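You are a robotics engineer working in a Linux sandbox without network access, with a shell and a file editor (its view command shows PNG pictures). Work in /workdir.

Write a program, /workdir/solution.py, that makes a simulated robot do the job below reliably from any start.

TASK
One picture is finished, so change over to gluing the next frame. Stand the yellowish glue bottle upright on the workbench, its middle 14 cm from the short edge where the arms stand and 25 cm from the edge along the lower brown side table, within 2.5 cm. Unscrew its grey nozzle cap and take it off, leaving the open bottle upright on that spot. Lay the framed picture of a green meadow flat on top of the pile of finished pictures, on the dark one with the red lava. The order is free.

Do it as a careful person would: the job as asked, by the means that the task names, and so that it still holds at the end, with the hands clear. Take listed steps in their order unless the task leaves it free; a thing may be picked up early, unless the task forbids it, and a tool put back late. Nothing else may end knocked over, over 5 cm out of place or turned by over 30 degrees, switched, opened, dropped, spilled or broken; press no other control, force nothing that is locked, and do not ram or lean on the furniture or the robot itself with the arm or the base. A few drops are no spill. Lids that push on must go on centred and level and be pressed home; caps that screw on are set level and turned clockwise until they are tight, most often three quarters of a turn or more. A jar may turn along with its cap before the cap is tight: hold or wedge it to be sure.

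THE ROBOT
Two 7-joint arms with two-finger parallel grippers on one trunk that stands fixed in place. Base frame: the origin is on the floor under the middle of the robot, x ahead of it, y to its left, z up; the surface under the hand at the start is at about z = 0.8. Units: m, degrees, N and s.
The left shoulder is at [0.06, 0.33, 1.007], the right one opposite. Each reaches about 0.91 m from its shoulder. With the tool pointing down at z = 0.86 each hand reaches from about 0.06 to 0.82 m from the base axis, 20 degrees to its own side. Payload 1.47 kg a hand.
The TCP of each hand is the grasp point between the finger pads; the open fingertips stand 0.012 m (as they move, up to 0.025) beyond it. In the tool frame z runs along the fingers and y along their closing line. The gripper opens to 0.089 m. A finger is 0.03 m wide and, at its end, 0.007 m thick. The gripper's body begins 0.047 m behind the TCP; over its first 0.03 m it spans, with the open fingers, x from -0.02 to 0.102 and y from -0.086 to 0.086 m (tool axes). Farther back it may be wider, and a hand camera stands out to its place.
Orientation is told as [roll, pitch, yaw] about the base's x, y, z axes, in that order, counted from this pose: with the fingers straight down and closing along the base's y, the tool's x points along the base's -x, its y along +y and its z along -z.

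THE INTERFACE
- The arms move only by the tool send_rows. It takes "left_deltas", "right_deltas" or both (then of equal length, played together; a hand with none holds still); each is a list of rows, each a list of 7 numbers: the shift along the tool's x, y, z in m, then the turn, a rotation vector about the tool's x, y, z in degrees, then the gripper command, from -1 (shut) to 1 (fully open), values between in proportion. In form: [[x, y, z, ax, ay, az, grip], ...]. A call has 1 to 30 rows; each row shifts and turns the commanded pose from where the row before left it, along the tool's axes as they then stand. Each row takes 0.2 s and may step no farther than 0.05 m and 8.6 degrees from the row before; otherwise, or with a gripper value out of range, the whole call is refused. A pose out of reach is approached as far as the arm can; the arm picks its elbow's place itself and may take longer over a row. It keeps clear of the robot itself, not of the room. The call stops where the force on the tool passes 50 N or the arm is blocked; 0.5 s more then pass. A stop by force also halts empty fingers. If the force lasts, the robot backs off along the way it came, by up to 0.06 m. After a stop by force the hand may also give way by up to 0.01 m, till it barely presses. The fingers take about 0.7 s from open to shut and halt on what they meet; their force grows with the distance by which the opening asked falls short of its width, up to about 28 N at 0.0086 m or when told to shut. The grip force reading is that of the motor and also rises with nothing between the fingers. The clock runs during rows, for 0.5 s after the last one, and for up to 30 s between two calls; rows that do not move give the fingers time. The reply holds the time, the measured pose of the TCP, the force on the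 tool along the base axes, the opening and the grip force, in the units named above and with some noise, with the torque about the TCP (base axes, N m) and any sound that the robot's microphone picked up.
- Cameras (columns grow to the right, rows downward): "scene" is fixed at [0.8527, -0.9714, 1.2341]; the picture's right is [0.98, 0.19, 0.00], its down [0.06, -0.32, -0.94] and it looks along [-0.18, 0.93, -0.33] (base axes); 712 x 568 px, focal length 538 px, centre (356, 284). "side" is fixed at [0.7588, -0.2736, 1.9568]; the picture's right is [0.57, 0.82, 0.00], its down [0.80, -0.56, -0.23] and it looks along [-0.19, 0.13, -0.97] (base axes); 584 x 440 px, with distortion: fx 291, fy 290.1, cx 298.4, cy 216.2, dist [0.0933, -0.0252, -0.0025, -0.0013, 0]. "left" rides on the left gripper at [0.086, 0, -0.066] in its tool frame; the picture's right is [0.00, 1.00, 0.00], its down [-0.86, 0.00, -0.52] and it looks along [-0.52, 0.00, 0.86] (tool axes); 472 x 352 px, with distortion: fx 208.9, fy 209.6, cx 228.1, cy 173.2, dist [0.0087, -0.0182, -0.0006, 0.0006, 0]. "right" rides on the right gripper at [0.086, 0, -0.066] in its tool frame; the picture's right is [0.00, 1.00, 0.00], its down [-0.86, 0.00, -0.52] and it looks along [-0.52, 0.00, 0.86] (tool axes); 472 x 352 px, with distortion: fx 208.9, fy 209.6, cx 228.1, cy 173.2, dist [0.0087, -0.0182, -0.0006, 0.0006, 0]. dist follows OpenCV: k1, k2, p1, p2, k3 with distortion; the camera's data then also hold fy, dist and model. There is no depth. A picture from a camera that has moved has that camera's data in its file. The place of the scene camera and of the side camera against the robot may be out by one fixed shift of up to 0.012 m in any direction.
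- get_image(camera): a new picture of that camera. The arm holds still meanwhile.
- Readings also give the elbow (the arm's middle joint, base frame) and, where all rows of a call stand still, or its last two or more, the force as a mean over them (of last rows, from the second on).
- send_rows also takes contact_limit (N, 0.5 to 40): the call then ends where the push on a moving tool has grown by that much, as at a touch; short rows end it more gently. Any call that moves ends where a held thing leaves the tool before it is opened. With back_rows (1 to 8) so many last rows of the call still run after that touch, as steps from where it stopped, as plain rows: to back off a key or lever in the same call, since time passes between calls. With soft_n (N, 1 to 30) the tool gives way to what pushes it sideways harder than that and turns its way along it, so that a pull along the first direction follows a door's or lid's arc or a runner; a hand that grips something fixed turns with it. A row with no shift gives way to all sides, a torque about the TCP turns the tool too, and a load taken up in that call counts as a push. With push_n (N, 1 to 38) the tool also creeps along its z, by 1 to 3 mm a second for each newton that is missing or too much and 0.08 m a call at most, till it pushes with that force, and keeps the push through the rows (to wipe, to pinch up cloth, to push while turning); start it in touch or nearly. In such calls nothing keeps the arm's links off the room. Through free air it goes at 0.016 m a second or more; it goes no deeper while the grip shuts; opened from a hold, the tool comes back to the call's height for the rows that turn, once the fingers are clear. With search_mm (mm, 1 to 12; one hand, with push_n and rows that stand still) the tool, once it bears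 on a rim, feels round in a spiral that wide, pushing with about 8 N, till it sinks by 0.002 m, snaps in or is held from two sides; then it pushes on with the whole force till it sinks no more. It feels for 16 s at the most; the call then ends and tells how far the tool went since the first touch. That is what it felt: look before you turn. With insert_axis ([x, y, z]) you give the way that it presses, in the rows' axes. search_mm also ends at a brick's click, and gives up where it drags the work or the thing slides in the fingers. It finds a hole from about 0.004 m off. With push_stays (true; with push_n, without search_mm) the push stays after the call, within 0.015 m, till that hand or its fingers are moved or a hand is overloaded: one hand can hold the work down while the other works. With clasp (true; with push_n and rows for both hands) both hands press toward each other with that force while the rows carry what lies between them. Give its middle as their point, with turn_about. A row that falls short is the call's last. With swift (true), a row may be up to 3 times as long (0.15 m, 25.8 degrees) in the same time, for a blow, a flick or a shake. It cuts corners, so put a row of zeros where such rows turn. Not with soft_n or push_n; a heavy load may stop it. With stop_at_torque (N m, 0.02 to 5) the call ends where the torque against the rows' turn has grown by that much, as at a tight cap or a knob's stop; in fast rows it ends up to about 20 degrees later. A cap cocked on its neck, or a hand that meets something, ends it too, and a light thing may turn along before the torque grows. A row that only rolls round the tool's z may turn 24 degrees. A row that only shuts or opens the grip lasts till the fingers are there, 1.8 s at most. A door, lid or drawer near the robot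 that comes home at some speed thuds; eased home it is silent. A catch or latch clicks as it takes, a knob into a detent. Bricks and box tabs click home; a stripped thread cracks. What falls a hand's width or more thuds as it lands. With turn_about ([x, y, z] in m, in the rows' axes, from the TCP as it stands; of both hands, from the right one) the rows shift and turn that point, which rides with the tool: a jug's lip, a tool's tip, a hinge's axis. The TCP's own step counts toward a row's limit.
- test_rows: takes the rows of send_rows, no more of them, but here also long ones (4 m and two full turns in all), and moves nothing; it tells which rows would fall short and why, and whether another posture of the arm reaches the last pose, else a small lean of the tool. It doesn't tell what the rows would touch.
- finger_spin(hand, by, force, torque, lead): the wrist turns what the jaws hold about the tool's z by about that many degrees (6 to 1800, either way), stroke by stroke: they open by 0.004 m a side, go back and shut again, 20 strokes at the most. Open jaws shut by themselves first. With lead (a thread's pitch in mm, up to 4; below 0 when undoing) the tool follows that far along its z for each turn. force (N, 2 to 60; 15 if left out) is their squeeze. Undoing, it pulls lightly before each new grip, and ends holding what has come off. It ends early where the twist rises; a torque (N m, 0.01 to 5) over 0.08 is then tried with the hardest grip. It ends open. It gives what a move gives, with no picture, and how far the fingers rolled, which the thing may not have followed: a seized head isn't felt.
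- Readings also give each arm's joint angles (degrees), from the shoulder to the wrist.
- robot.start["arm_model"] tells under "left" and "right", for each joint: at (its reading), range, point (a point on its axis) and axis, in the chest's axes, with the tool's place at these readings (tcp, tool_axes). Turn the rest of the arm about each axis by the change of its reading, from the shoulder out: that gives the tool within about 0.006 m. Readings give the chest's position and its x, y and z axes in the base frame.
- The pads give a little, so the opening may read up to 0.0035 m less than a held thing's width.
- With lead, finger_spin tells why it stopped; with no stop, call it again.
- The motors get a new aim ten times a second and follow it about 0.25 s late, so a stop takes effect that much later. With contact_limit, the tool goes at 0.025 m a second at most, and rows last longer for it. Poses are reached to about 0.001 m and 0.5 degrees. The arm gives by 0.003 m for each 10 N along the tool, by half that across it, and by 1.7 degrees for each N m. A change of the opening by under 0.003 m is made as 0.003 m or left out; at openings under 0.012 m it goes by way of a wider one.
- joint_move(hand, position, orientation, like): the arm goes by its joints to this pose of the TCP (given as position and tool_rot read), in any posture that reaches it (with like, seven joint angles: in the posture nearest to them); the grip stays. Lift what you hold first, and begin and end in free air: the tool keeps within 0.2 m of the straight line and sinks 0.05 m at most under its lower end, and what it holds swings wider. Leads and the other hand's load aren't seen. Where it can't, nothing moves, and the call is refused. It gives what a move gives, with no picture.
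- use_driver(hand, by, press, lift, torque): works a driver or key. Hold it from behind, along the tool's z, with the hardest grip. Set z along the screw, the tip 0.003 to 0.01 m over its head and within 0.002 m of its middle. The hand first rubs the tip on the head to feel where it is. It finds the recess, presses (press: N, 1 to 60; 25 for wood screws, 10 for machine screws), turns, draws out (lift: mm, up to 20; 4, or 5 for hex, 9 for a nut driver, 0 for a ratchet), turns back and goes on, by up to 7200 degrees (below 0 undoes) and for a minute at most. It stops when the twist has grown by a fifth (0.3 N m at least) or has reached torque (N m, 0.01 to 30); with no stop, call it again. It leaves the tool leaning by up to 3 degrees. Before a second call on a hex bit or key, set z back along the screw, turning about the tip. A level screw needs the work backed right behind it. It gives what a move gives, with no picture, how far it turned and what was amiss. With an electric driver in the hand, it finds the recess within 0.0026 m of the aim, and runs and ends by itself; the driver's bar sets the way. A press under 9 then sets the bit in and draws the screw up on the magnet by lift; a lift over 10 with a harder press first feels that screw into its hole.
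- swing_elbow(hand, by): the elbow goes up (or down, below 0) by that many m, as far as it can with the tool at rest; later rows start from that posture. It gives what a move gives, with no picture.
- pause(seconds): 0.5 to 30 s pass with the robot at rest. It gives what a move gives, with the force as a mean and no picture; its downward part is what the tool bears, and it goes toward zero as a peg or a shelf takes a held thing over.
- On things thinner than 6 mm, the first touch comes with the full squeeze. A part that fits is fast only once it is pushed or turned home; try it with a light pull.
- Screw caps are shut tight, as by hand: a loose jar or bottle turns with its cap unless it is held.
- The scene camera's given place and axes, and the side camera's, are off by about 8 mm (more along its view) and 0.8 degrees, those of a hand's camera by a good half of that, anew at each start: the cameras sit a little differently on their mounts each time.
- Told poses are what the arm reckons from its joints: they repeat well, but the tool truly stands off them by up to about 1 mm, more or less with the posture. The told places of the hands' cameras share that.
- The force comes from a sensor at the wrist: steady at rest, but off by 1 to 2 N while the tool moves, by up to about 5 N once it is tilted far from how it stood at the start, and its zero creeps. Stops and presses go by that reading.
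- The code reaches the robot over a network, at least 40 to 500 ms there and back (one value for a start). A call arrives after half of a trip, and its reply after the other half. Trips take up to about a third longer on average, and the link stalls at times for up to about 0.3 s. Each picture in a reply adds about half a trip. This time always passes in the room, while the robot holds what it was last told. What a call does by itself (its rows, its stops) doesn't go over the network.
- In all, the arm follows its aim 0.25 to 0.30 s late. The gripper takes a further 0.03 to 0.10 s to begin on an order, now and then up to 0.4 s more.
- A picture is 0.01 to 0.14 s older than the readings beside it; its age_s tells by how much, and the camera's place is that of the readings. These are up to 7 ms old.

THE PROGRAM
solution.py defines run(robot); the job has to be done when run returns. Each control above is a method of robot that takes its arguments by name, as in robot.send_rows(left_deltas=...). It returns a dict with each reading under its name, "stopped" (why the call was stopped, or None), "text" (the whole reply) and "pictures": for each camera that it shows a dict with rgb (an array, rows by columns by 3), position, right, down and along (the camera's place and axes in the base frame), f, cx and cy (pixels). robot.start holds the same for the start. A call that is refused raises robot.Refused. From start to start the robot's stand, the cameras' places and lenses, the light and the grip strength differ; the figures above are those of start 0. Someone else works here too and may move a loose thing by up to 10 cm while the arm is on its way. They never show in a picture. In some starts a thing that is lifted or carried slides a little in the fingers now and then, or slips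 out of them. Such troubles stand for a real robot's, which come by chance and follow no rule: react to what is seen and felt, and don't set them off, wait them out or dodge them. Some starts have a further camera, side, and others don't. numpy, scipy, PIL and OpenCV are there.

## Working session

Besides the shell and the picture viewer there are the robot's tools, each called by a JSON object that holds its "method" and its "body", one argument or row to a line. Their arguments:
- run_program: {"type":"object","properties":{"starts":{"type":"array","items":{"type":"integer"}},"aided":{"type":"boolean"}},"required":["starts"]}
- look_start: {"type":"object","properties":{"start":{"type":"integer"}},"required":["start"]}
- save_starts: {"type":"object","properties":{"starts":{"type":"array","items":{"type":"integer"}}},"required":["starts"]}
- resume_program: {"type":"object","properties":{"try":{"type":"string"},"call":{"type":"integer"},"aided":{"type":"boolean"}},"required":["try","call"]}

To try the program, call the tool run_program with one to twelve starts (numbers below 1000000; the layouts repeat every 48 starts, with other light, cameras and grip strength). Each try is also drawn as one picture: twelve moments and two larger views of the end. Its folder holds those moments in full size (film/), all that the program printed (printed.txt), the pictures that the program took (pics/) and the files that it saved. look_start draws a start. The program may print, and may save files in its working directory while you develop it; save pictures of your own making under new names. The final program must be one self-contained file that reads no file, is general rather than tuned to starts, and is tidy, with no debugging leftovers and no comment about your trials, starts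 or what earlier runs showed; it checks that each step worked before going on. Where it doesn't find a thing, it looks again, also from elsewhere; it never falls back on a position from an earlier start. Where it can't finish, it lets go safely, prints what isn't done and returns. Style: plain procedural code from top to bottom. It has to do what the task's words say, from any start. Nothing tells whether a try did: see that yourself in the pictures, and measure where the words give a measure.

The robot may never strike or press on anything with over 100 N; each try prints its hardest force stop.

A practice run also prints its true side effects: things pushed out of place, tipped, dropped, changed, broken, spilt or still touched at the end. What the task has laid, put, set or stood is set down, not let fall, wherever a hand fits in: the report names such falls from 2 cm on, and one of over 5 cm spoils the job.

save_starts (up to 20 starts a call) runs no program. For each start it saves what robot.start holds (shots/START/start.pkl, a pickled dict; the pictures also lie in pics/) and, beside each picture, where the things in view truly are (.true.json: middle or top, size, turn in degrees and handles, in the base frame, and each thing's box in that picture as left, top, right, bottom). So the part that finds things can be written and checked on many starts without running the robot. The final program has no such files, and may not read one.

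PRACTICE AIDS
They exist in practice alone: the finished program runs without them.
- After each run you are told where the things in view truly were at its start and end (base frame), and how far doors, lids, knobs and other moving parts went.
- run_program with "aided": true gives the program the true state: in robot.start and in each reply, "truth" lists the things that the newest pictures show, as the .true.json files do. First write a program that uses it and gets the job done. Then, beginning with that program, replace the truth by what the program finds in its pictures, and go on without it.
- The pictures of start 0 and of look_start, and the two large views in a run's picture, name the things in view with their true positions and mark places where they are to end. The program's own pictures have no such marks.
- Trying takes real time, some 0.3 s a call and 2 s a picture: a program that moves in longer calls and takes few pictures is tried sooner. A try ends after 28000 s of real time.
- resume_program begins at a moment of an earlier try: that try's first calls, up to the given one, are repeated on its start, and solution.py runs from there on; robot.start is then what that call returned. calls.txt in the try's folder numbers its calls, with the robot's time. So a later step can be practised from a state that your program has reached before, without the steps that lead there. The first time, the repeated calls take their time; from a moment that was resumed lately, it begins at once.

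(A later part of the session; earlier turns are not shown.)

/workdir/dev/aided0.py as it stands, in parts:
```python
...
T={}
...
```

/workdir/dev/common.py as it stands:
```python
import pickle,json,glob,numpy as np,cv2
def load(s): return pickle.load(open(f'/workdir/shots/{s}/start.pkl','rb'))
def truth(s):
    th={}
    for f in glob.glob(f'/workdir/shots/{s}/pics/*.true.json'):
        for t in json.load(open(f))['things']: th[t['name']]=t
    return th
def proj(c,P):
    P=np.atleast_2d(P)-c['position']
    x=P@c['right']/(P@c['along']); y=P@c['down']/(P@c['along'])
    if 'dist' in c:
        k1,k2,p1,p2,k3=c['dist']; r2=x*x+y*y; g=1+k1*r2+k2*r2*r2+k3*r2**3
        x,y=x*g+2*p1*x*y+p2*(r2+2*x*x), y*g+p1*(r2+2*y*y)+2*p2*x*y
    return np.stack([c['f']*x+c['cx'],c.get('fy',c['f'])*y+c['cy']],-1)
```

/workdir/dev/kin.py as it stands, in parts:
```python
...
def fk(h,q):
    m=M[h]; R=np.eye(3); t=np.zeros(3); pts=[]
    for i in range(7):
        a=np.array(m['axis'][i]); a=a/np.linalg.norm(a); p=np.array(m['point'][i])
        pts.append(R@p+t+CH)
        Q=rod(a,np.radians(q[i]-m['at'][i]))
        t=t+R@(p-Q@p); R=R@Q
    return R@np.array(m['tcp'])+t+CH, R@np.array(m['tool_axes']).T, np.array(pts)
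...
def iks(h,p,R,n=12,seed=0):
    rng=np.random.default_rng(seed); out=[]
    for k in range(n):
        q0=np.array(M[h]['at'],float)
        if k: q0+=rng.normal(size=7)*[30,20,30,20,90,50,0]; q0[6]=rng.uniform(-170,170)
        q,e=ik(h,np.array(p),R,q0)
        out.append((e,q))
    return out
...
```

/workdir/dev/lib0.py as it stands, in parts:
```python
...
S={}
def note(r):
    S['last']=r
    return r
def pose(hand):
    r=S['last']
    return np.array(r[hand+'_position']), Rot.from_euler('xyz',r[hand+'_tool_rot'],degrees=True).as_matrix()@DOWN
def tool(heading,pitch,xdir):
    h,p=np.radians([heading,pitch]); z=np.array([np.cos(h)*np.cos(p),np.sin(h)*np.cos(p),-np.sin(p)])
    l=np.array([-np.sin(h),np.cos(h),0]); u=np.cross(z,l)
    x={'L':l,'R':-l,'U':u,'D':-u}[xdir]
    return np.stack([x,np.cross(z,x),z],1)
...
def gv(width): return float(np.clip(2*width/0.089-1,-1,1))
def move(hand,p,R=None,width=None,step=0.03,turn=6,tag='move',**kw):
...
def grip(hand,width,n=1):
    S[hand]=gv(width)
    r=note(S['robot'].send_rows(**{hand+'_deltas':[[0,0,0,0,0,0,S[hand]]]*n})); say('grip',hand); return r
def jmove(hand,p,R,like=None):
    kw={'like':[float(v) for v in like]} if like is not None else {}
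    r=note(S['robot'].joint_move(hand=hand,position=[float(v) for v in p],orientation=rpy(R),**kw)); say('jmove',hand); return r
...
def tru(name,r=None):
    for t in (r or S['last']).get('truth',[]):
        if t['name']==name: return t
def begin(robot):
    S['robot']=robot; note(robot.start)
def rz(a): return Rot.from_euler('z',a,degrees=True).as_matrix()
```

{"method": "resume_program", "body": {
  "try": "007_start4",
  "call": 35,
  "aided": true
}}

```text
start 4: the program ran to its end; ended at 99 s after 18 calls; force stops 0; side effects: glue bottle is still touched; glue bottle/cap is still touched; picture: runs/011_start4/film.png
truly, at the start (base frame, m): glue bottle middle [0.375, 0.146, 0.834], turned -26.0 degrees; workbench front top [0.39, -0.03, 0.8], turned -90.0 degrees; framed meadow picture middle [0.68, 0.19, 0.877], turned -90.0 degrees; framed volcano picture middle [0.828, -0.202, 0.877], turned -86.0 degrees; nozzle cap middle [0.415, 0.229, 0.834], turned -26.0 degrees; empty picture frame middle [0.338, 0.144, 0.811], turned -92.0 degrees; staple gun middle [0.376, -0.366, 0.811], turned -73.0 degrees; staple gun lever middle [0.332, -0.368, 0.811], turned to -0.0 degrees (shut 0.0, open 26.0); pine test block middle [0.68, 0.19, 0.817], turned -90.0 degrees; staple magazine middle [0.412, -0.386, 0.811], slid to 0.0003 (shut 0.0, open 0.09); board offcut middle [0.443, -0.383, 0.801], turned -90.0 degrees; magazine catch middle [0.406, -0.429, 0.811], turned to -0.0 degrees (shut 0.0, open 28.0)
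truly, at the end (base frame, m): glue bottle middle [0.353, -0.171, 0.866], turned 168.0 degrees; workbench front top [0.39, -0.03, 0.8], turned -90.0 degrees; framed meadow picture middle [0.828, -0.204, 0.899], turned -86.0 degrees; framed volcano picture middle [0.828, -0.202, 0.877], turned -86.0 degrees; nozzle cap middle [0.353, -0.171, 0.958], turned 168.0 degrees; staple gun middle [0.376, -0.366, 0.811], turned -73.0 degrees; staple gun lever middle [0.332, -0.368, 0.811], turned to -0.0 degrees (shut 0.0, open 26.0); staple magazine middle [0.412, -0.386, 0.811], slid to 0.0003 (shut 0.0, open 0.09); board offcut middle [0.443, -0.383, 0.801], turned -90.0 degrees; magazine catch middle [0.406, -0.429, 0.811], turned to -0.0 degrees (shut 0.0, open 28.0); empty picture frame middle [0.338, 0.144, 0.811], turned -92.0 degrees; board offcut middle [0.369, -0.493, 0.776], turned -90.0 degrees; moulding chip middle [0.408, -0.525, 0.777], turned -90.0 degrees; packing tape roll middle [0.361, -0.538, 0.799], turned -90.0 degrees; staple box middle [0.513, -0.518, 0.789], turned 179.0 degrees; moulding length middle [0.615, -0.449, 0.782], turned -1.0 degrees
truly, parts that move: staple gun lever turns from 0 (shut) to 26 (open) degrees: -0 at the start, -0 to -0 on the way, -0 at the end; staple magazine slides from 0 (shut) to 90 (open) mm: 0.3 at the start, 0.3 to 0.3 on the way, 0.3 at the end; magazine catch turns from 0 (shut) to 28 (open) degrees: -0 at the start, -0 to -0 on the way, -0 at the end
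move [0.3536, -0.1717, 0.9511] -110.0 F [0.2, 0.0, 0.1] M [0.01, 0.02, 0.0] o 0.06 0.2 (0.957, 167.0) 167.0 
grip [0.3539, -0.1718, 0.9513] -110.0 F [0.1, -0.1, 0.1] M [0.01, 0.0, -0.01] o 0.0292 27.1 (0.958, 167.0) 167.0 
turn [0.3541, -0.1717, 0.9513] -109.4 F [0.4, 0.4, 0.2] M [-0.01, -0.03, -0.28] o 0.0292 26.7 (0.958, 168.0) 167.0 
turn [0.3541, -0.1718, 0.9513] -108.8 F [0.2, 0.4, 0.1] M [0.0, 0.0, -0.43] o 0.0292 26.8 (0.958, 168.0) 168.0 
turn [0.3541, -0.1718, 0.9513] -108.1 F [-0.2, 0.2, 0.0] M [0.02, -0.05, -0.43] o 0.0292 26.9 (0.957, 168.0) 168.0 
turn [0.3544, -0.1716, 0.9514] -106.8 F [0.3, 0.3, 0.1] M [0.01, 0.03, -0.43] o 0.0296 27.5 (0.957, 168.0) 168.0 
turn [0.3544, -0.1716, 0.9513] -106.0 F [-0.2, 0.3, 0.2] M [-0.02, 0.0, -0.44] o 0.0296 26.9 (0.957, 168.0) 168.0 
turn [0.3544, -0.1717, 0.9513] -104.9 F [-0.2, 0.5, 0.0] M [-0.02, -0.02, -0.39] o 0.0296 26.8 (0.957, 168.0) 168.0 
turn [0.3545, -0.1718, 0.9513] -101.7 F [-0.3, 0.4, 0.0] M [-0.02, -0.04, -0.35] o 0.0296 26.3 (0.957, 168.0) 168.0 
turn [0.3542, -0.1717, 0.9513] -98.5 F [-0.4, 0.3, 0.4] M [0.0, -0.02, -0.29] o 0.0296 26.8 (0.957, 168.0) 167.0 
turn [0.3543, -0.1717, 0.9513] -95.7 F [0.1, 0.2, -0.1] M [-0.01, -0.02, -0.28] o 0.0292 26.6 (0.957, 168.0) 167.0 
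turn [0.3543, -0.1718, 0.9513] -92.7 F [-0.2, 0.1, 0.2] M [0.03, -0.05, -0.25] o 0.0292 27.1 (0.957, 168.0) 167.0 
turn [0.3544, -0.1718, 0.9513] -89.8 F [0.2, 0.2, -0.3] M [-0.01, -0.02, -0.37] o 0.0292 26.3 (0.958, 168.0) 168.0 
turn [0.3536, -0.1719, 0.9514] -86.8 F [1.1, -0.4, 0.4] M [-0.04, -0.05, -0.45] o 0.0292 27.2 (0.958, 168.0) 168.0 
turn [0.3544, -0.1713, 0.9512] -57.0 F [1.0, 0.2, 0.2] M [0.03, -0.08, -0.41] o 0.0292 26.9 (0.958, 168.0) 168.0
```

```bash
cd /workdir; ls runs/011_start4/pics | grep png; python3 - <<'E'
import pickle,cv2,numpy as np
a=pickle.load(open('runs/011_start4/a.pkl','rb'))['pictures']['left']['rgb']; c=pickle.load(open('runs/011_start4/c.pkl','rb'))['pictures']['left']['rgb']
im=np.hstack([cv2.resize(x[:220,80:380],None,fx=2.3,fy=2.3,interpolation=cv2.INTER_CUBIC) for x in (a,c)])
cv2.imwrite('dev/m1.png',im[...,::-1])
E
```

```text
053_left.png
054_scene.png
070_left.png
```

View /workdir/dev/m1.png

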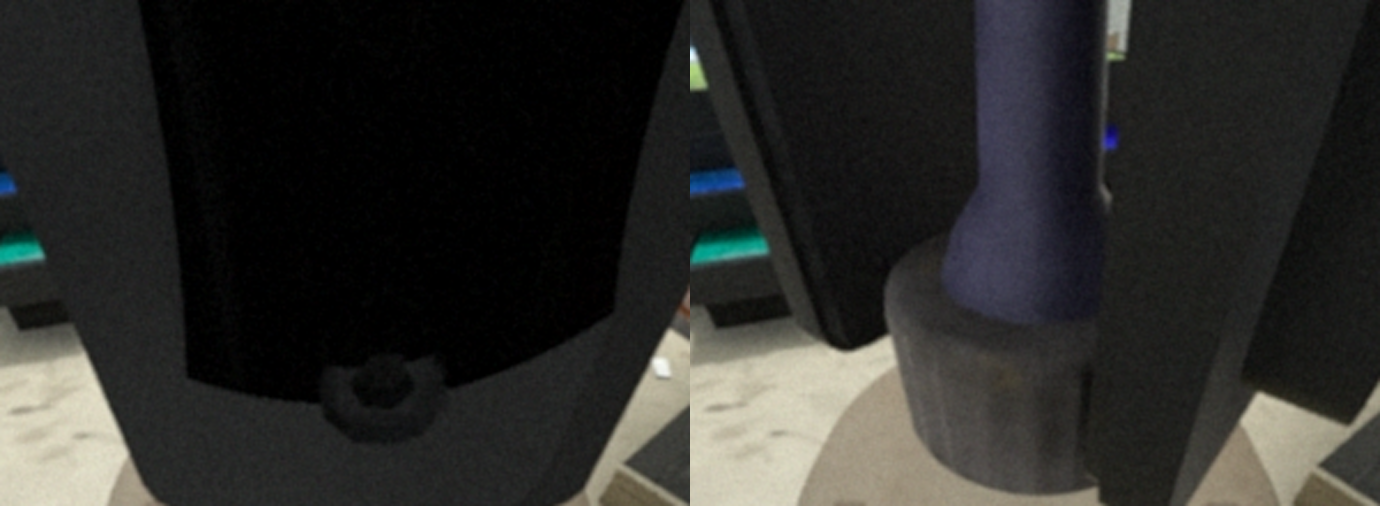

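```bash
cd /workdir; cat > dev/k4.py <<'E'
from kin import *
for gx in (0.35,0.45):
  for hd in (130,100,70,40):
    for pt in (10,25):
      for xd in 'UD':
        r=sorted(iks('right',[gx,-0.17,0.93],tool(hd,pt,xd),4),key=lambda r:r[0])[0]; pts=fk('right',r[1])[2]
        print(gx,hd,pt,xd,'%.4f'%r[0],r[1].round(),pts[3],pts[5])
E
cd dev; python3 k4.py | grep " U "; cd ..; cat > dev/spin.py <<'E'
def say(tag,hand): pass
def cap(): 
    c=tru('nozzle cap'); b=tru('glue bottle'); return c and (c['centre'][2],c['yaw']),b and b['yaw']
def run(robot):
    begin(robot); h='right'; S[h]=gv(0.06); S['left']=-1
    p,R=pose(h); p[2]=0.951
    for z in (0.9505,0.954,0.957):
        p[2]=z
        move(h,p,R@rz(90),width=0.05); grip(h,0,2); ms=[]
        for k in range(14):
            r=note(robot.send_rows(right_deltas=[[0,0,0,0,0,2.5,-1]])); ms.append(r['right_moment'][2])
        print(z,ms,r['right_opening'],cap()); grip(h,0.05)
    p[2]=0.951
    for sp in (4,12,24):
        move(h,p,R@rz(170),width=0.05); grip(h,0,2)
        r=note(robot.send_rows(right_deltas=[[0,0,0,0,0,-sp,-1]]*(96//sp))); print(sp,r['right_moment'],r['stopped'],cap()); grip(h,0.05)
E
cat dev/lib0.py dev/spin.py > solution.py
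```

```text
0.35 130 10 U 0.0000 [   9.   20.  -16.  123.   48.  110. -156.] [ 0.208 -0.32   1.265] [ 0.475 -0.366  1.041]
0.35 130 25 U 0.0000 [  17.    9.  -20.  128.   44.   98. -151.] [ 0.156 -0.319  1.289] [ 0.447 -0.344  1.094]
0.35 100 10 U 0.0000 [  14.    3.  -28.  147.   65.   94. -153.] [ 0.126 -0.339  1.297] [ 0.356 -0.404  1.04 ]
0.35 100 25 U 0.0000 [  21.  -11.  -29.  150.   57.   78. -140.] [ 0.061 -0.357  1.303] [ 0.337 -0.374  1.087]
0.35 70 10 U 0.0000 [  17.  -24.  -31.  171.   86.   67. -150.] [-0.005 -0.378  1.293] [ 0.235 -0.375  1.038]
0.35 70 25 U 0.0000 [  18.  -37.  -21.  172.   78.   49. -130.] [-0.064 -0.39   1.271] [ 0.226 -0.341  1.078]
0.35 40 10 U 0.0000 [  55.  -89. -118.  175. -173.   12.   56.] [-0.072 -0.596  0.986] [ 0.199 -0.379  0.931]
0.35 40 25 U 0.0000 [  57.  -66.  -78.  174. -151.   10.   80.] [-0.039 -0.579  1.137] [ 0.222 -0.375  1.022]
0.45 130 10 U 0.0000 [   0.   35.   -7.   99.   51.  114. -148.] [ 0.27  -0.335  1.218] [ 0.568 -0.373  1.037]
0.45 130 25 U 0.0000 [   8.   25.  -12.  104.   46.  104. -147.] [ 0.232 -0.317  1.249] [ 0.545 -0.347  1.092]
0.45 100 10 U 0.0000 [   6.   18.  -19.  127.   70.   98. -149.] [ 0.199 -0.331  1.27 ] [ 0.452 -0.405  1.037]
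0.45 100 25 U 0.0000 [  15.    9.  -23.  130.   63.   85. -141.] [ 0.154 -0.326  1.289] [ 0.437 -0.374  1.088]
0.45 70 10 U 0.0000 [  18.   -1.  -28.  152.   94.   76. -151.] [ 0.106 -0.34   1.301] [ 0.336 -0.375  1.038]
0.45 70 25 U 0.0000 [  23.  -11.  -24.  152.   85.   55. -136.] [ 0.059 -0.354  1.304] [ 0.332 -0.34   1.084]
0.45 40 10 U 0.0000 [ -53.  -97.  107.  174. -173.   88.  -84.] [-0.075 -0.07   0.954] [ 0.214 -0.269  0.965]
0.45 40 25 U 0.0000 [  16.  -22.    1.  161.  134.   30. -148.] [ 0.001 -0.346  1.298] [ 0.274 -0.265  1.093]
```

{"method": "resume_program", "body": {
  "try": "007_start4",
  "call": 35,
  "aided": true
}}

```text
start 4: the program ran to its end; ended at 160 s after 63 calls; force stops 0; side effects: glue bottle is still touched; picture: runs/012_start4/film.png
truly, at the start (base frame, m): glue bottle middle [0.375, 0.146, 0.834], turned -26.0 degrees; workbench front top [0.39, -0.03, 0.8], turned -90.0 degrees; framed meadow picture middle [0.68, 0.19, 0.877], turned -90.0 degrees; framed volcano picture middle [0.828, -0.202, 0.877], turned -86.0 degrees; nozzle cap middle [0.415, 0.229, 0.834], turned -26.0 degrees; empty picture frame middle [0.338, 0.144, 0.811], turned -92.0 degrees; staple gun middle [0.376, -0.366, 0.811], turned -73.0 degrees; staple gun lever middle [0.332, -0.368, 0.811], turned to -0.0 degrees (shut 0.0, open 26.0); pine test block middle [0.68, 0.19, 0.817], turned -90.0 degrees; staple magazine middle [0.412, -0.386, 0.811], slid to 0.0003 (shut 0.0, open 0.09); board offcut middle [0.443, -0.383, 0.801], turned -90.0 degrees; magazine catch middle [0.406, -0.429, 0.811], turned to -0.0 degrees (shut 0.0, open 28.0)
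truly, at the end (base frame, m): glue bottle middle [0.353, -0.171, 0.866], turned 167.0 degrees; workbench front top [0.39, -0.03, 0.8], turned -90.0 degrees; framed meadow picture middle [0.828, -0.204, 0.899], turned -86.0 degrees; framed volcano picture middle [0.828, -0.202, 0.877], turned -86.0 degrees; nozzle cap middle [0.353, -0.171, 0.958], turned 169.0 degrees; staple gun middle [0.376, -0.366, 0.811], turned -73.0 degrees; staple gun lever middle [0.332, -0.368, 0.811], turned to -0.0 degrees (shut 0.0, open 26.0); staple magazine middle [0.412, -0.386, 0.811], slid to 0.0003 (shut 0.0, open 0.09); board offcut middle [0.443, -0.383, 0.801], turned -90.0 degrees; magazine catch middle [0.406, -0.429, 0.811], turned to -0.0 degrees (shut 0.0, open 28.0); empty picture frame middle [0.338, 0.144, 0.811], turned -92.0 degrees; board offcut middle [0.369, -0.493, 0.776], turned -90.0 degrees; moulding chip middle [0.408, -0.525, 0.777], turned -90.0 degrees; packing tape roll middle [0.361, -0.538, 0.799], turned -90.0 degrees; staple box middle [0.513, -0.518, 0.789], turned 179.0 degrees; moulding length middle [0.615, -0.449, 0.782], turned -1.0 degrees
truly, parts that move: staple gun lever turns from 0 (shut) to 26 (open) degrees: -0 at the start, -0 to -0 on the way, -0 at the end; staple magazine slides from 0 (shut) to 90 (open) mm: 0.3 at the start, 0.3 to 0.3 on the way, 0.3 at the end; magazine catch turns from 0 (shut) to 28 (open) degrees: -0 at the start, -0 to -0 on the way, -0 at the end
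0.9505 [0.23, 0.29, 0.38, 0.43, 0.47, 0.4, 0.37, 0.35, 0.34, 0.31, 0.28, 0.26, 0.31, 0.37] 0.0292 ((0.957, 166.0), 166.0)
0.954 [0.26, 0.32, 0.41, 0.46, 0.47, 0.41, 0.38, 0.36, 0.36, 0.34, 0.33, 0.25, 0.33, 0.37] 0.0292 ((0.958, 166.0), 166.0)
0.957 [0.39, 0.4, 0.45, 0.35, 0.3, 0.29, 0.3, 0.33, 0.37, 0.42, 0.36, 0.32, 0.3, 0.28] 0.0296 ((0.957, 166.0), 166.0)
4 [0.0, -0.02, -0.23] None ((0.957, 167.0), 167.0)
12 [0.03, -0.01, -0.2] None ((0.958, 168.0), 167.0)
24 [-0.06, -0.07, -0.21] None ((0.958, 170.0), 168.0)
```

```bash
cd /workdir; grep finger_spin runs/007_start*/calls.txt | tr '\n' ' '; cat > dev/spin.py <<'E'
def say(tag,hand): pass
def cap(): 
    c=tru('nozzle cap'); b=tru('glue bottle'); return c and b and (c['yaw']-b['yaw'])%360
def run(robot):
    begin(robot); h='right'; S[h]=gv(0.06); S['left']=-1
    p,R=pose(h); p[2]=0.951
    move(h,p,R@rz(90),width=0.05); r=grip(h,0,2); ms=[]
    for k in range(24):
        r=note(robot.send_rows(right_deltas=[[0,0,0,0,0,-0.7-1.3*(k>7),-1]])); ms.append((r['right_moment'][2],cap()))
    print(ms,r['right_opening'],r['right_grasp_force'])
E
cat dev/lib0.py dev/spin.py > solution.py
```

```text
runs/007_start1/calls.txt:36 129.0 s finger_spin runs/007_start10/calls.txt:36 126.7 s finger_spin runs/007_start12/calls.txt:36 136.3 s finger_spin runs/007_start13/calls.txt:36 147.3 s finger_spin runs/007_start2/calls.txt:36 126.8 s finger_spin runs/007_start3/calls.txt:36 135.8 s finger_spin runs/007_start4/calls.txt:36 143.2 s finger_spin runs/007_start5/calls.txt:36 149.2 s finger_spin runs/007_start7/calls.txt:36 137.9 s finger_spin runs/007_start8/calls.txt:36 125.2 s finger_spin runs/007_start9/calls.txt:36 126.2 s finger_spin 
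```

{"method": "resume_program", "body": {
  "try": "007_start3",
  "call": 35,
  "aided": true
}}

```text
start 3: the program ran to its end; ended at 124 s after 26 calls; force stops 0; side effects: glue bottle is still touched; glue bottle/cap is still touched; picture: runs/013_start3/film.png
truly, at the start (base frame, m): glue bottle middle [0.475, 0.146, 0.834], turned -26.0 degrees; workbench front top [0.49, -0.03, 0.8], turned -90.0 degrees; framed meadow picture middle [0.78, 0.19, 0.877], turned -90.0 degrees; framed volcano picture middle [0.928, -0.202, 0.877], turned -86.0 degrees; empty picture frame middle [0.438, 0.144, 0.811], turned -92.0 degrees; nozzle cap middle [0.515, 0.229, 0.834], turned -26.0 degrees; staple gun middle [0.476, -0.366, 0.811], turned -73.0 degrees; staple gun lever middle [0.432, -0.368, 0.811], turned to -0.0 degrees (shut 0.0, open 26.0); staple magazine middle [0.512, -0.386, 0.811], slid to 0.0003 (shut 0.0, open 0.09)
truly, at the end (base frame, m): glue bottle middle [0.456, -0.171, 0.866], turned 167.0 degrees; workbench front top [0.49, -0.03, 0.8], turned -90.0 degrees; framed meadow picture middle [0.928, -0.202, 0.899], turned -86.0 degrees; framed volcano picture middle [0.928, -0.202, 0.877], turned -86.0 degrees; nozzle cap middle [0.456, -0.171, 0.958], turned -157.0 degrees; staple gun middle [0.476, -0.366, 0.811], turned -73.0 degrees; staple gun lever middle [0.432, -0.368, 0.811], turned to -0.0 degrees (shut 0.0, open 26.0); staple magazine middle [0.512, -0.386, 0.811], slid to 0.0003 (shut 0.0, open 0.09); board offcut middle [0.543, -0.383, 0.801], turned -90.0 degrees; magazine catch middle [0.506, -0.429, 0.811], turned to -0.0 degrees (shut 0.0, open 28.0); empty picture frame middle [0.438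, 0.144, 0.811], turned -92.0 degrees; board offcut middle [0.469, -0.493, 0.776], turned -90.0 degrees; moulding chip middle [0.508, -0.525, 0.777], turned -90.0 degrees; packing tape roll middle [0.461, -0.538, 0.799], turned -90.0 degrees; staple box middle [0.613, -0.518, 0.789], turned 179.0 degrees; moulding length middle [0.715, -0.449, 0.782], turned -1.0 degrees
truly, parts that move: staple gun lever turns from 0 (shut) to 26 (open) degrees: -0 at the start, -0 to -0 on the way, -0 at the end; staple magazine slides from 0 (shut) to 90 (open) mm: 0.3 at the start, 0.3 to 0.3 on the way, 0.3 at the end; magazine catch turns from 0 (shut) to 28 (open) degrees: -0 at the start, -0 to -0 on the way, -0 at the end
[(-0.18, 0.0), (-0.36, 0.0), (-0.58, 1.0), (-0.58, 1.0), (-0.56, 1.0), (-0.57, 1.0), (-0.59, 1.0), (-0.57, 3.0), (-0.56, 4.0), (-0.56, 6.0), (-0.52, 8.0), (-0.48, 10.0), (-0.42, 12.0), (-0.38, 15.0), (-0.32, 17.0), (-0.27, 19.0), (-0.21, 21.0), (-0.15, 23.0), (-0.11, 25.0), (-0.06, 27.0), (-0.03, 30.0), (-0.03, 32.0), (-0.03, 34.0), (-0.03, 36.0)] 0.0293 27.9
```

```bash
cd /workdir; ls dev runs | tr '\n' ' '; cat > dev/spin.py <<'E'
def say(tag,hand): pass
def cap(): 
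    c=tru('nozzle cap'); b=tru('glue bottle'); return c and b and (c['yaw']-b['yaw'])%360
def run(robot):
    begin(robot); h='right'; S[h]=gv(0.06); S['left']=-1
    p,R=pose(h); p[2]=0.951
    move(h,p,R@rz(90),width=0.05); r=grip(h,0,2); ms=[]
    for k in range(18):
        r=note(robot.send_rows(right_deltas=[[0,0,0,0,0,2.0,-1]])); ms.append(r['right_moment'][2])
    print(ms,cap(),r['right_opening'],r['right_grasp_force'],r['left_grasp_force'],r['text'].split('1.0]]')[-1])
E
cat dev/lib0.py dev/spin.py > solution.py
```

```text
dev: aided0.py cal.pkl cal.py cams.py col.py common.py data.py g.png g.py k2.py k3.py k4.py kin.py lib0.py m1.png m2.png m3.png mont.py o1.py o2.py o3.py o4.py see.py spin.py survey.py t1.py t2.py tab.py  runs: 004_start11 005_start6 006_start11 007_start0 007_start1 007_start10 007_start12 007_start13 007_start2 007_start3 007_start4 007_start5 007_start7 007_start8 007_start9 008_start14 008_start15 008_start16 008_start17 008_start18 008_start19 008_start20 008_start21 008_start22 008_start23 009_start4 010_start4 011_start4 012_start4 013_start3 
```

{"method": "resume_program", "body": {
  "try": "007_start3",
  "call": 35,
  "aided": true
}}

```text
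start 3: the program ran to its end; ended at 117 s after 20 calls; force stops 0; side effects: glue bottle is still touched; glue bottle/cap is still touched; picture: runs/014_start3/film.png
truly, at the start (base frame, m): glue bottle middle [0.475, 0.146, 0.834], turned -26.0 degrees; workbench front top [0.49, -0.03, 0.8], turned -90.0 degrees; framed meadow picture middle [0.78, 0.19, 0.877], turned -90.0 degrees; framed volcano picture middle [0.928, -0.202, 0.877], turned -86.0 degrees; empty picture frame middle [0.438, 0.144, 0.811], turned -92.0 degrees; nozzle cap middle [0.515, 0.229, 0.834], turned -26.0 degrees; staple gun middle [0.476, -0.366, 0.811], turned -73.0 degrees; staple gun lever middle [0.432, -0.368, 0.811], turned to -0.0 degrees (shut 0.0, open 26.0); staple magazine middle [0.512, -0.386, 0.811], slid to 0.0003 (shut 0.0, open 0.09)
truly, at the end (base frame, m): glue bottle middle [0.456, -0.171, 0.866], turned 166.0 degrees; workbench front top [0.49, -0.03, 0.8], turned -90.0 degrees; framed meadow picture middle [0.928, -0.202, 0.899], turned -86.0 degrees; framed volcano picture middle [0.928, -0.202, 0.877], turned -86.0 degrees; nozzle cap middle [0.456, -0.171, 0.958], turned 166.0 degrees; staple gun middle [0.476, -0.366, 0.811], turned -73.0 degrees; staple gun lever middle [0.432, -0.368, 0.811], turned to -0.0 degrees (shut 0.0, open 26.0); staple magazine middle [0.512, -0.386, 0.811], slid to 0.0003 (shut 0.0, open 0.09); board offcut middle [0.543, -0.383, 0.801], turned -90.0 degrees; magazine catch middle [0.506, -0.429, 0.811], turned to -0.0 degrees (shut 0.0, open 28.0); empty picture frame middle [0.438, 0.144, 0.811], turned -92.0 degrees; board offcut middle [0.469, -0.493, 0.776], turned -90.0 degrees; moulding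 chip middle [0.508, -0.525, 0.777], turned -90.0 degrees; packing tape roll middle [0.461, -0.538, 0.799], turned -90.0 degrees; staple box middle [0.613, -0.518, 0.789], turned 179.0 degrees; moulding length middle [0.715, -0.449, 0.782], turned -1.0 degrees
truly, parts that move: staple gun lever turns from 0 (shut) to 26 (open) degrees: -0 at the start, -0 to -0 on the way, -0 at the end; staple magazine slides from 0 (shut) to 90 (open) mm: 0.3 at the start, 0.3 to 0.3 on the way, 0.3 at the end; magazine catch turns from 0 (shut) to 28 (open) degrees: -0 at the start, -0 to -0 on the way, -0 at the end
[0.38, 0.37, 0.46, 0.53, 0.58, 0.61, 0.56, 0.5, 0.49, 0.49, 0.48, 0.47, 0.45, 0.42, 0.37, 0.43, 0.49, 0.53] 0.0 0.0293 27.6 28.0
```

```bash
cd /workdir; cat > dev/spin.py <<'E'
def say(tag,hand): pass
def cap(): 
    c=tru('nozzle cap'); b=tru('glue bottle'); return c and b and (c['yaw']-b['yaw'])%360
def run(robot):
    begin(robot); h='right'; S[h]=gv(0.06); S['left']=-1
    p,R=pose(h); c=p.copy()
    # press on top of the collar while clamping the nozzle base
    move(h,[p[0],p[1],0.962],R@rz(90),width=0.04); r=grip(h,0.022,2)
    r=move(h,[p[0],p[1],0.95],step=0.001,contact_limit=3); r=grip(h,0,2); print('top',r['right_position'],r['right_opening'])
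    ms=[]
    r=note(robot.send_rows(right_deltas=[[0,0,0,0,0,0,-1]]*5,push_n=36,push_stays=True))
    for k in range(14):
        r=note(robot.send_rows(right_deltas=[[0,0,0,0,0,2.5,-1]],push_n=36,push_stays=True)); ms.append((r['right_moment'][2],round(r['right_force'][2])))
    print('press',ms,r['right_opening'],cap())
    move(h,pose(h)[0]+[0,0,0.012],width=0.06); move(h,[p[0],p[1],1.08],R,width=0.06)
    c[2]=0.934
    for depth in (0.008,-0.008):
        Rs=tool(130,3,'U')
        if depth>0: jmove(h,c-0.08*Rs[:,2]+[0,0,0.04],Rs,[9,20,-16,123,48,110,-156])
        move(h,c-0.06*Rs[:,2],Rs,width=0.05); r=move(h,c-depth*Rs[:,2],Rs,contact_limit=4); r=grip(h,0,2); ms=[]
        for k in range(14):
            q,Q=pose(h); w=Q.T@[0,0,-2.5]
            r=note(robot.send_rows(right_deltas=[[0,0,0,*map(float,w),-1]],turn_about=[0,0,depth])); ms.append(r['right_moment'][2])
        print('side',depth,ms,r['right_opening'],r['right_force'],cap(),r['stopped']); grip(h,0.05)
        q,Q=pose(h); move(h,q-0.06*Q[:,2])
E
cat dev/lib0.py dev/spin.py > solution.py
```

```text
(no output)
```

{"method": "resume_program", "body": {
  "try": "007_start4",
  "call": 35,
  "aided": true
}}

```text
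start 4: the program ran to its end; ended at 153 s after 60 calls; force stops 0; side effects: glue bottle is still touched; picture: runs/015_start4/film.png
truly, at the start (base frame, m): glue bottle middle [0.375, 0.146, 0.834], turned -26.0 degrees; workbench front top [0.39, -0.03, 0.8], turned -90.0 degrees; framed meadow picture middle [0.68, 0.19, 0.877], turned -90.0 degrees; framed volcano picture middle [0.828, -0.202, 0.877], turned -86.0 degrees; nozzle cap middle [0.415, 0.229, 0.834], turned -26.0 degrees; empty picture frame middle [0.338, 0.144, 0.811], turned -92.0 degrees; staple gun middle [0.376, -0.366, 0.811], turned -73.0 degrees; staple gun lever middle [0.332, -0.368, 0.811], turned to -0.0 degrees (shut 0.0, open 26.0); pine test block middle [0.68, 0.19, 0.817], turned -90.0 degrees; staple magazine middle [0.412, -0.386, 0.811], slid to 0.0003 (shut 0.0, open 0.09); board offcut middle [0.443, -0.383, 0.801], turned -90.0 degrees; magazine catch middle [0.406, -0.429, 0.811], turned to -0.0 degrees (shut 0.0, open 28.0)
truly, at the end (base frame, m): glue bottle middle [0.354, -0.171, 0.866], turned 167.0 degrees; workbench front top [0.39, -0.03, 0.8], turned -90.0 degrees; framed meadow picture middle [0.828, -0.204, 0.899], turned -86.0 degrees; framed volcano picture middle [0.828, -0.202, 0.877], turned -86.0 degrees; nozzle cap middle [0.354, -0.172, 0.958], turned 167.0 degrees; staple gun middle [0.376, -0.366, 0.811], turned -73.0 degrees; staple gun lever middle [0.332, -0.368, 0.811], turned to -0.0 degrees (shut 0.0, open 26.0); staple magazine middle [0.412, -0.386, 0.811], slid to 0.0003 (shut 0.0, open 0.09); board offcut middle [0.443, -0.383, 0.801], turned -90.0 degrees; magazine catch middle [0.406, -0.429, 0.811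], turned to -0.0 degrees (shut 0.0, open 28.0); board offcut middle [0.369, -0.493, 0.776], turned -90.0 degrees; empty picture frame middle [0.338, 0.144, 0.811], turned -92.0 degrees; packing tape roll middle [0.361, -0.538, 0.799], turned -90.0 degrees; moulding chip middle [0.408, -0.525, 0.777], turned -90.0 degrees; staple box middle [0.513, -0.518, 0.789], turned 179.0 degrees; moulding length middle [0.615, -0.449, 0.782], turned -1.0 degrees
truly, parts that move: staple gun lever turns from 0 (shut) to 26 (open) degrees: -0 at the start, -0 to -0 on the way, -0 at the end; staple magazine slides from 0 (shut) to 90 (open) mm: 0.3 at the start, 0.3 to 0.3 on the way, 0.3 at the end; magazine catch turns from 0 (shut) to 28 (open) degrees: -0 at the start, -0 to -0 on the way, -0 at the end
top [0.3543, -0.1721, 0.9613] 0.0124
press [(0.14, 35), (0.21, 36), (0.24, 37), (0.27, 34), (0.29, 36), (0.34, 36), (0.4, 36), (0.35, 36), (0.37, 36), (0.33, 35), (0.32, 34), (0.33, 37), (0.31, 37), (0.28, 36)] 0.0128 359.0
side 0.008 [0.32, 0.27, 0.26, 0.27, 0.29, 0.35, 0.39, 0.41, 0.4, 0.4, 0.38, 0.41, 0.38, 0.38] 0.0292 [1.6, 1.4, 0.3] 0.0 None
side -0.008 [0.2, 0.24, 0.26, 0.29, 0.34, 0.32, 0.31, 0.32, 0.28, 0.34, 0.35, 0.4, 0.42, 0.39] 0.0312 [0.3, 8.3, 3.8] 0.0 None
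```

```bash
cd /workdir; cat > dev/spin.py <<'E'
def say(tag,hand): pass
def cap(): 
    c=tru('nozzle cap'); b=tru('glue bottle'); return c and b and (c['yaw']-b['yaw']+10)%360-10
def run(robot):
    begin(robot); h='right'; S[h]=gv(0.06); S['left']=-1
    p,R=pose(h); p[2]=0.951
    move(h,p,R@rz(120),width=0.05); move(h,p,R@rz(240),width=0.05)
    for sp,kw in ((5,{}),(12,{}),(24,{}),(60,{'swift':True}),(24,{}),(24,{}),(24,{}),(24,{})):
        r=grip(h,0,2); t=r['clock']
        try: r=note(robot.send_rows(right_deltas=[[0,0,0,0,0,-sp,-1]]*(120//sp),**kw))
        except robot.Refused as e: print(e); continue
        print(sp,'%.1fs'%(r['clock']-t),r['right_moment'],r['stopped'],r['right_joint angles'][6],r['right_position'],cap()); grip(h,0.05)
        if cap()>30: break
        move(h,p,R@rz(240),width=0.05)
E
cat dev/lib0.py dev/spin.py > solution.py
```

```text
(no output)
```

{"method": "resume_program", "body": {
  "try": "007_start4",
  "call": 35,
  "aided": true
}}

```text
start 4: the program ran to its end; ended at 155 s after 31 calls; force stops 0; side effects: glue bottle is still touched; glue bottle/cap is still touched; picture: runs/016_start4/film.png
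truly, at the start (base frame, m): glue bottle middle [0.375, 0.146, 0.834], turned -26.0 degrees; workbench front top [0.39, -0.03, 0.8], turned -90.0 degrees; framed meadow picture middle [0.68, 0.19, 0.877], turned -90.0 degrees; framed volcano picture middle [0.828, -0.202, 0.877], turned -86.0 degrees; nozzle cap middle [0.415, 0.229, 0.834], turned -26.0 degrees; empty picture frame middle [0.338, 0.144, 0.811], turned -92.0 degrees; staple gun middle [0.376, -0.366, 0.811], turned -73.0 degrees; staple gun lever middle [0.332, -0.368, 0.811], turned to -0.0 degrees (shut 0.0, open 26.0); pine test block middle [0.68, 0.19, 0.817], turned -90.0 degrees; staple magazine middle [0.412, -0.386, 0.811], slid to 0.0003 (shut 0.0, open 0.09); board offcut middle [0.443, -0.383, 0.801], turned -90.0 degrees; magazine catch middle [0.406, -0.429, 0.811], turned to -0.0 degrees (shut 0.0, open 28.0)
truly, at the end (base frame, m): glue bottle middle [0.354, -0.171, 0.866], turned 169.0 degrees; workbench front top [0.39, -0.03, 0.8], turned -90.0 degrees; framed meadow picture middle [0.828, -0.204, 0.899], turned -86.0 degrees; framed volcano picture middle [0.828, -0.202, 0.877], turned -86.0 degrees; nozzle cap middle [0.354, -0.171, 0.959], turned -62.0 degrees; staple gun middle [0.376, -0.366, 0.811], turned -73.0 degrees; staple gun lever middle [0.332, -0.368, 0.811], turned to -0.0 degrees (shut 0.0, open 26.0); staple magazine middle [0.412, -0.386, 0.811], slid to 0.0003 (shut 0.0, open 0.09); board offcut middle [0.443, -0.383, 0.801], turned -90.0 degrees; magazine catch middle [0.406, -0.429, 0.811], turned to -0.0 degrees (shut 0.0, open 28.0); empty picture frame middle [0.338, 0.144, 0.811], turned -92.0 degrees; board offcut middle [0.369, -0.493, 0.776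], turned -90.0 degrees; moulding chip middle [0.408, -0.525, 0.777], turned -90.0 degrees; packing tape roll middle [0.361, -0.538, 0.799], turned -90.0 degrees; staple box middle [0.513, -0.518, 0.789], turned 179.0 degrees; moulding length middle [0.615, -0.449, 0.782], turned -1.0 degrees
truly, parts that move: staple gun lever turns from 0 (shut) to 26 (open) degrees: -0 at the start, -0 to -0 on the way, -0 at the end; staple magazine slides from 0 (shut) to 90 (open) mm: 0.3 at the start, 0.3 to 0.3 on the way, 0.3 at the end; magazine catch turns from 0 (shut) to 28 (open) degrees: -0 at the start, -0 to -0 on the way, -0 at the end
5 5.5s [0.01, -0.03, -0.34] None -13.5 [0.3533, -0.1713, 0.951] 0.0
12 2.7s [0.01, 0.04, -0.29] None -13.9 [0.3537, -0.1716, 0.951] 0.0
24 1.6s [0.02, -0.03, -0.24] None -13.8 [0.3535, -0.1711, 0.9511] 3.0
row 1 steps farther than a row can; nothing moved
24 1.7s [0.0, -0.03, -0.26] None -13.8 [0.3534, -0.1716, 0.951] 6.0
24 1.7s [0.12, -0.01, -0.18] None -13.7 [0.3536, -0.1713, 0.9513] 6.0
24 1.7s [0.01, -0.02, -0.35] None -13.7 [0.3536, -0.1716, 0.9511] 16.0
24 1.7s [0.11, 0.06, -0.02] None -14.6 [0.3542, -0.1709, 0.9513] 130.0
```

```bash
cd /workdir; for d in runs/00[4-7]_start*; do echo $d $(grep -o -E "open 0\.0(2[12]|6[67]|29)[0-9]* [0-9.]+" $d/printed.txt | awk '{k=substr($2,1,4); s[k]+=$3; n[k]++} END{for(k in s) printf "%s:%.1f ",k,s[k]/n[k]}'); done; cat > dev/spin.py <<'E'
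def say(tag,hand): pass
def cap(): 
    c=tru('nozzle cap'); b=tru('glue bottle'); return c and b and (c['yaw']-b['yaw']+10)%360-10
def run(robot):
    begin(robot); h='right'; S[h]=gv(0.06); S['left']=-1
    p,R=pose(h); p[2]=0.951
    move(h,p,R@rz(120),width=0.05); move(h,p,R@rz(180),width=0.05); R=R@rz(180)
    # clockwise: peak torque, read by whether stop_at_torque trips
    def trial(name,rows,**kw):
        out=[]
        for lim in (0.5,0.56,0.62,0.7,0.8):
            move(h,p,R@rz(-60),width=0.045,turn=8)
            if rows[0][6]==-1 and name!='impact': grip(h,0,1)
            try: r=note(robot.send_rows(right_deltas=rows,stop_at_torque=lim,**kw))
            except robot.Refused as e: print(name,e); return
            out.append((lim,bool(r['stopped']))); grip(h,0.045)
            if not r['stopped']: break
        print(name,out,cap())
    trial('24',[[0,0,0,0,0,24,-1]]*5)
    trial('swift',[[0,0,0,0,0,25.7,-1]]*5,swift=True)
    trial('impact',[[0,0,0,0,0,24,-1]]*5)
    trial('rock',[[0,0,0,s,0,24,-1] for s in (3,-6,6,-6,3)],swift=True,turn_about=[0,0,0.018])
E
cat dev/lib0.py dev/spin.py > solution.py
```

```text
runs/004_start11 0.02:27.4
runs/005_start6 0.02:21.8
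runs/006_start11 0.02:27.4 0.06:27.7
runs/007_start0 0.02:27.8 0.06:27.6
runs/007_start1 0.02:27.9 0.06:27.7
runs/007_start10 0.02:27.9 0.06:28.0
runs/007_start12 0.02:25.8 0.06:25.8
runs/007_start13 0.02:20.9 0.06:21.0
runs/007_start2 0.02:27.8 0.06:27.9
runs/007_start3 0.02:27.9 0.06:27.6
runs/007_start4 0.02:26.6 0.06:26.9
runs/007_start5 0.02:27.9 0.06:27.9
runs/007_start7 0.02:27.9 0.06:27.8
runs/007_start8 0.02:28.0 0.06:27.7
runs/007_start9 0.02:28.0 0.06:27.8
```

{"method": "resume_program", "body": {
  "try": "007_start4",
  "call": 35,
  "aided": true
}}

```text
start 4: the program ran to its end; ended at 118 s after 17 calls; force stops 0; side effects: glue bottle is still touched; picture: runs/017_start4/film.png
truly, at the start (base frame, m): glue bottle middle [0.375, 0.146, 0.834], turned -26.0 degrees; workbench front top [0.39, -0.03, 0.8], turned -90.0 degrees; framed meadow picture middle [0.68, 0.19, 0.877], turned -90.0 degrees; framed volcano picture middle [0.828, -0.202, 0.877], turned -86.0 degrees; nozzle cap middle [0.415, 0.229, 0.834], turned -26.0 degrees; empty picture frame middle [0.338, 0.144, 0.811], turned -92.0 degrees; staple gun middle [0.376, -0.366, 0.811], turned -73.0 degrees; staple gun lever middle [0.332, -0.368, 0.811], turned to -0.0 degrees (shut 0.0, open 26.0); pine test block middle [0.68, 0.19, 0.817], turned -90.0 degrees; staple magazine middle [0.412, -0.386, 0.811], slid to 0.0003 (shut 0.0, open 0.09); board offcut middle [0.443, -0.383, 0.801], turned -90.0 degrees; magazine catch middle [0.406, -0.429, 0.811], turned to -0.0 degrees (shut 0.0, open 28.0)
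truly, at the end (base frame, m): glue bottle middle [0.354, -0.171, 0.866], turned 166.0 degrees; workbench front top [0.39, -0.03, 0.8], turned -90.0 degrees; framed meadow picture middle [0.828, -0.204, 0.899], turned -86.0 degrees; framed volcano picture middle [0.828, -0.202, 0.877], turned -86.0 degrees; nozzle cap middle [0.354, -0.171, 0.958], turned 166.0 degrees; staple gun middle [0.376, -0.366, 0.811], turned -73.0 degrees; staple gun lever middle [0.332, -0.368, 0.811], turned to -0.0 degrees (shut 0.0, open 26.0); staple magazine middle [0.412, -0.386, 0.811], slid to 0.0003 (shut 0.0, open 0.09); board offcut middle [0.443, -0.383, 0.801], turned -90.0 degrees; magazine catch middle [0.406, -0.429, 0.811], turned to -0.0 degrees (shut 0.0, open 28.0); empty picture frame middle [0.338, 0.144, 0.811], turned -92.0 degrees; board offcut middle [0.369, -0.493, 0.776], turned -90.0 degrees; moulding chip middle [0.408, -0.525, 0.777], turned -90.0 degrees; packing tape roll middle [0.361, -0.538, 0.799], turned -90.0 degrees; staple box middle [0.513, -0.518, 0.789], turned 179.0 degrees; moulding length middle [0.615, -0.449, 0.782], turned -1.0 degrees
truly, parts that move: staple gun lever turns from 0 (shut) to 26 (open) degrees: -0 at the start, -0 to -0 on the way, -0 at the end; staple magazine slides from 0 (shut) to 90 (open) mm: 0.3 at the start, 0.3 to 0.3 on the way, 0.3 at the end; magazine catch turns from 0 (shut) to 28 (open) degrees: -0 at the start, -0 to -0 on the way, -0 at the end
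24 [(0.5, False)] 0.0
swift [(0.5, False)] 0.0
impact [(0.5, False)] 0.0
rock [(0.5, False)] 0.0
```

```bash
cd /workdir; cat > dev/spin.py <<'E'
def say(tag,hand): pass
def cap(): 
    c=tru('nozzle cap'); b=tru('glue bottle'); return c and b and (c['yaw']-b['yaw']+10)%360-10
def run(robot):
    begin(robot); h='right'; S[h]=gv(0.06); S['left']=-1
    p,R=pose(h); p[2]=0.951
    for depth in (0.005,0.010):
        move(h,p,R@rz(90),width=0.045)
        r=move(h,[p[0],p[1],0.949-depth],step=0.001); print(r['right_position'],r['right_force']); r=grip(h,0,2); ms=[]
        for k in range(16):
            r=note(robot.send_rows(right_deltas=[[0,0,0,0,0,2.5,-1]])); ms.append(r['right_moment'][2])
        print('palm',ms,r['right_force'],r['right_opening'],cap(),r['stopped'])
        grip(h,0.045); move(h,p)
    # weak grip, fast strokes the undoing way
    for k in range(6):
        move(h,p,R@rz(130),width=0.045,turn=8); move(h,p,R@rz(260),turn=8)
        r=grip(h,0.0275,3); f=r['right_grasp_force']
        r=note(robot.send_rows(right_deltas=[[0,0,0,0,0,-24,S[h]]]*10)); print('weak',f,r['right_grasp_force'],r['right_moment'][2],cap()); grip(h,0.045)
        if cap()>30: break
E
cat dev/lib0.py dev/spin.py > solution.py
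```

```text
(no output)
```

{"method": "resume_program", "body": {
  "try": "007_start4",
  "call": 35,
  "aided": true
}}

```text
start 4: the program ran to its end; ended at 179 s after 62 calls; force stops 0; side effects: glue bottle is still touched; picture: runs/018_start4/film.png
truly, at the start (base frame, m): glue bottle middle [0.375, 0.146, 0.834], turned -26.0 degrees; workbench front top [0.39, -0.03, 0.8], turned -90.0 degrees; framed meadow picture middle [0.68, 0.19, 0.877], turned -90.0 degrees; framed volcano picture middle [0.828, -0.202, 0.877], turned -86.0 degrees; nozzle cap middle [0.415, 0.229, 0.834], turned -26.0 degrees; empty picture frame middle [0.338, 0.144, 0.811], turned -92.0 degrees; staple gun middle [0.376, -0.366, 0.811], turned -73.0 degrees; staple gun lever middle [0.332, -0.368, 0.811], turned to -0.0 degrees (shut 0.0, open 26.0); pine test block middle [0.68, 0.19, 0.817], turned -90.0 degrees; staple magazine middle [0.412, -0.386, 0.811], slid to 0.0003 (shut 0.0, open 0.09); board offcut middle [0.443, -0.383, 0.801], turned -90.0 degrees; magazine catch middle [0.406, -0.429, 0.811], turned to -0.0 degrees (shut 0.0, open 28.0)
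truly, at the end (base frame, m): glue bottle middle [0.354, -0.171, 0.866], turned 168.0 degrees; workbench front top [0.39, -0.03, 0.8], turned -90.0 degrees; framed meadow picture middle [0.828, -0.204, 0.899], turned -86.0 degrees; framed volcano picture middle [0.828, -0.202, 0.877], turned -86.0 degrees; nozzle cap middle [0.354, -0.171, 0.958], turned -94.0 degrees; staple gun middle [0.376, -0.366, 0.811], turned -73.0 degrees; staple gun lever middle [0.332, -0.368, 0.811], turned to -0.0 degrees (shut 0.0, open 26.0); staple magazine middle [0.412, -0.386, 0.811], slid to 0.0003 (shut 0.0, open 0.09); board offcut middle [0.443, -0.383, 0.801], turned -90.0 degrees; magazine catch middle [0.406, -0.429, 0.811], turned to -0.0 degrees (shut 0.0, open 28.0); empty picture frame middle [0.338, 0.144, 0.811], turned -92.0 degrees; board offcut middle [0.369, -0.493, 0.776], turned -90.0 degrees; moulding chip middle [0.408, -0.525, 0.777], turned -90.0 degrees; packing tape roll middle [0.361, -0.538, 0.799], turned -90.0 degrees; staple box middle [0.513, -0.518, 0.789], turned 179.0 degrees; moulding length middle [0.615, -0.449, 0.782], turned -1.0 degrees
truly, parts that move: staple gun lever turns from 0 (shut) to 26 (open) degrees: -0 at the start, -0 to -0 on the way, -0 at the end; staple magazine slides from 0 (shut) to 90 (open) mm: 0.3 at the start, 0.3 to 0.3 on the way, 0.3 at the end; magazine catch turns from 0 (shut) to 28 (open) degrees: -0 at the start, -0 to -0 on the way, -0 at the end
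[0.3547, -0.1712, 0.9493] [-2.1, -0.6, 9.1]
palm [0.33, 0.34, 0.38, 0.5, 0.54, 0.46, 0.42, 0.41, 0.38, 0.39, 0.34, 0.3, 0.35, 0.42, 0.5, 0.49] [-2.0, -0.3, 9.0] 0.0292 0.0 None
[0.3548, -0.1709, 0.949] [-2.7, -3.9, 20.6]
palm [0.5, 0.52, 0.57, 0.67, 0.69, 0.63, 0.51, 0.55, 0.56, 0.54, 0.54, 0.5, 0.53, 0.61, 0.67, 0.66] [-2.3, -2.1, 20.4] 0.0292 -1.0 None
weak 17.7 15.8 -0.24 6.0
weak 17.3 14.5 -0.2 9.0
weak 17.8 15.0 -0.12 11.0
weak 18.1 15.1 -0.03 98.0
```

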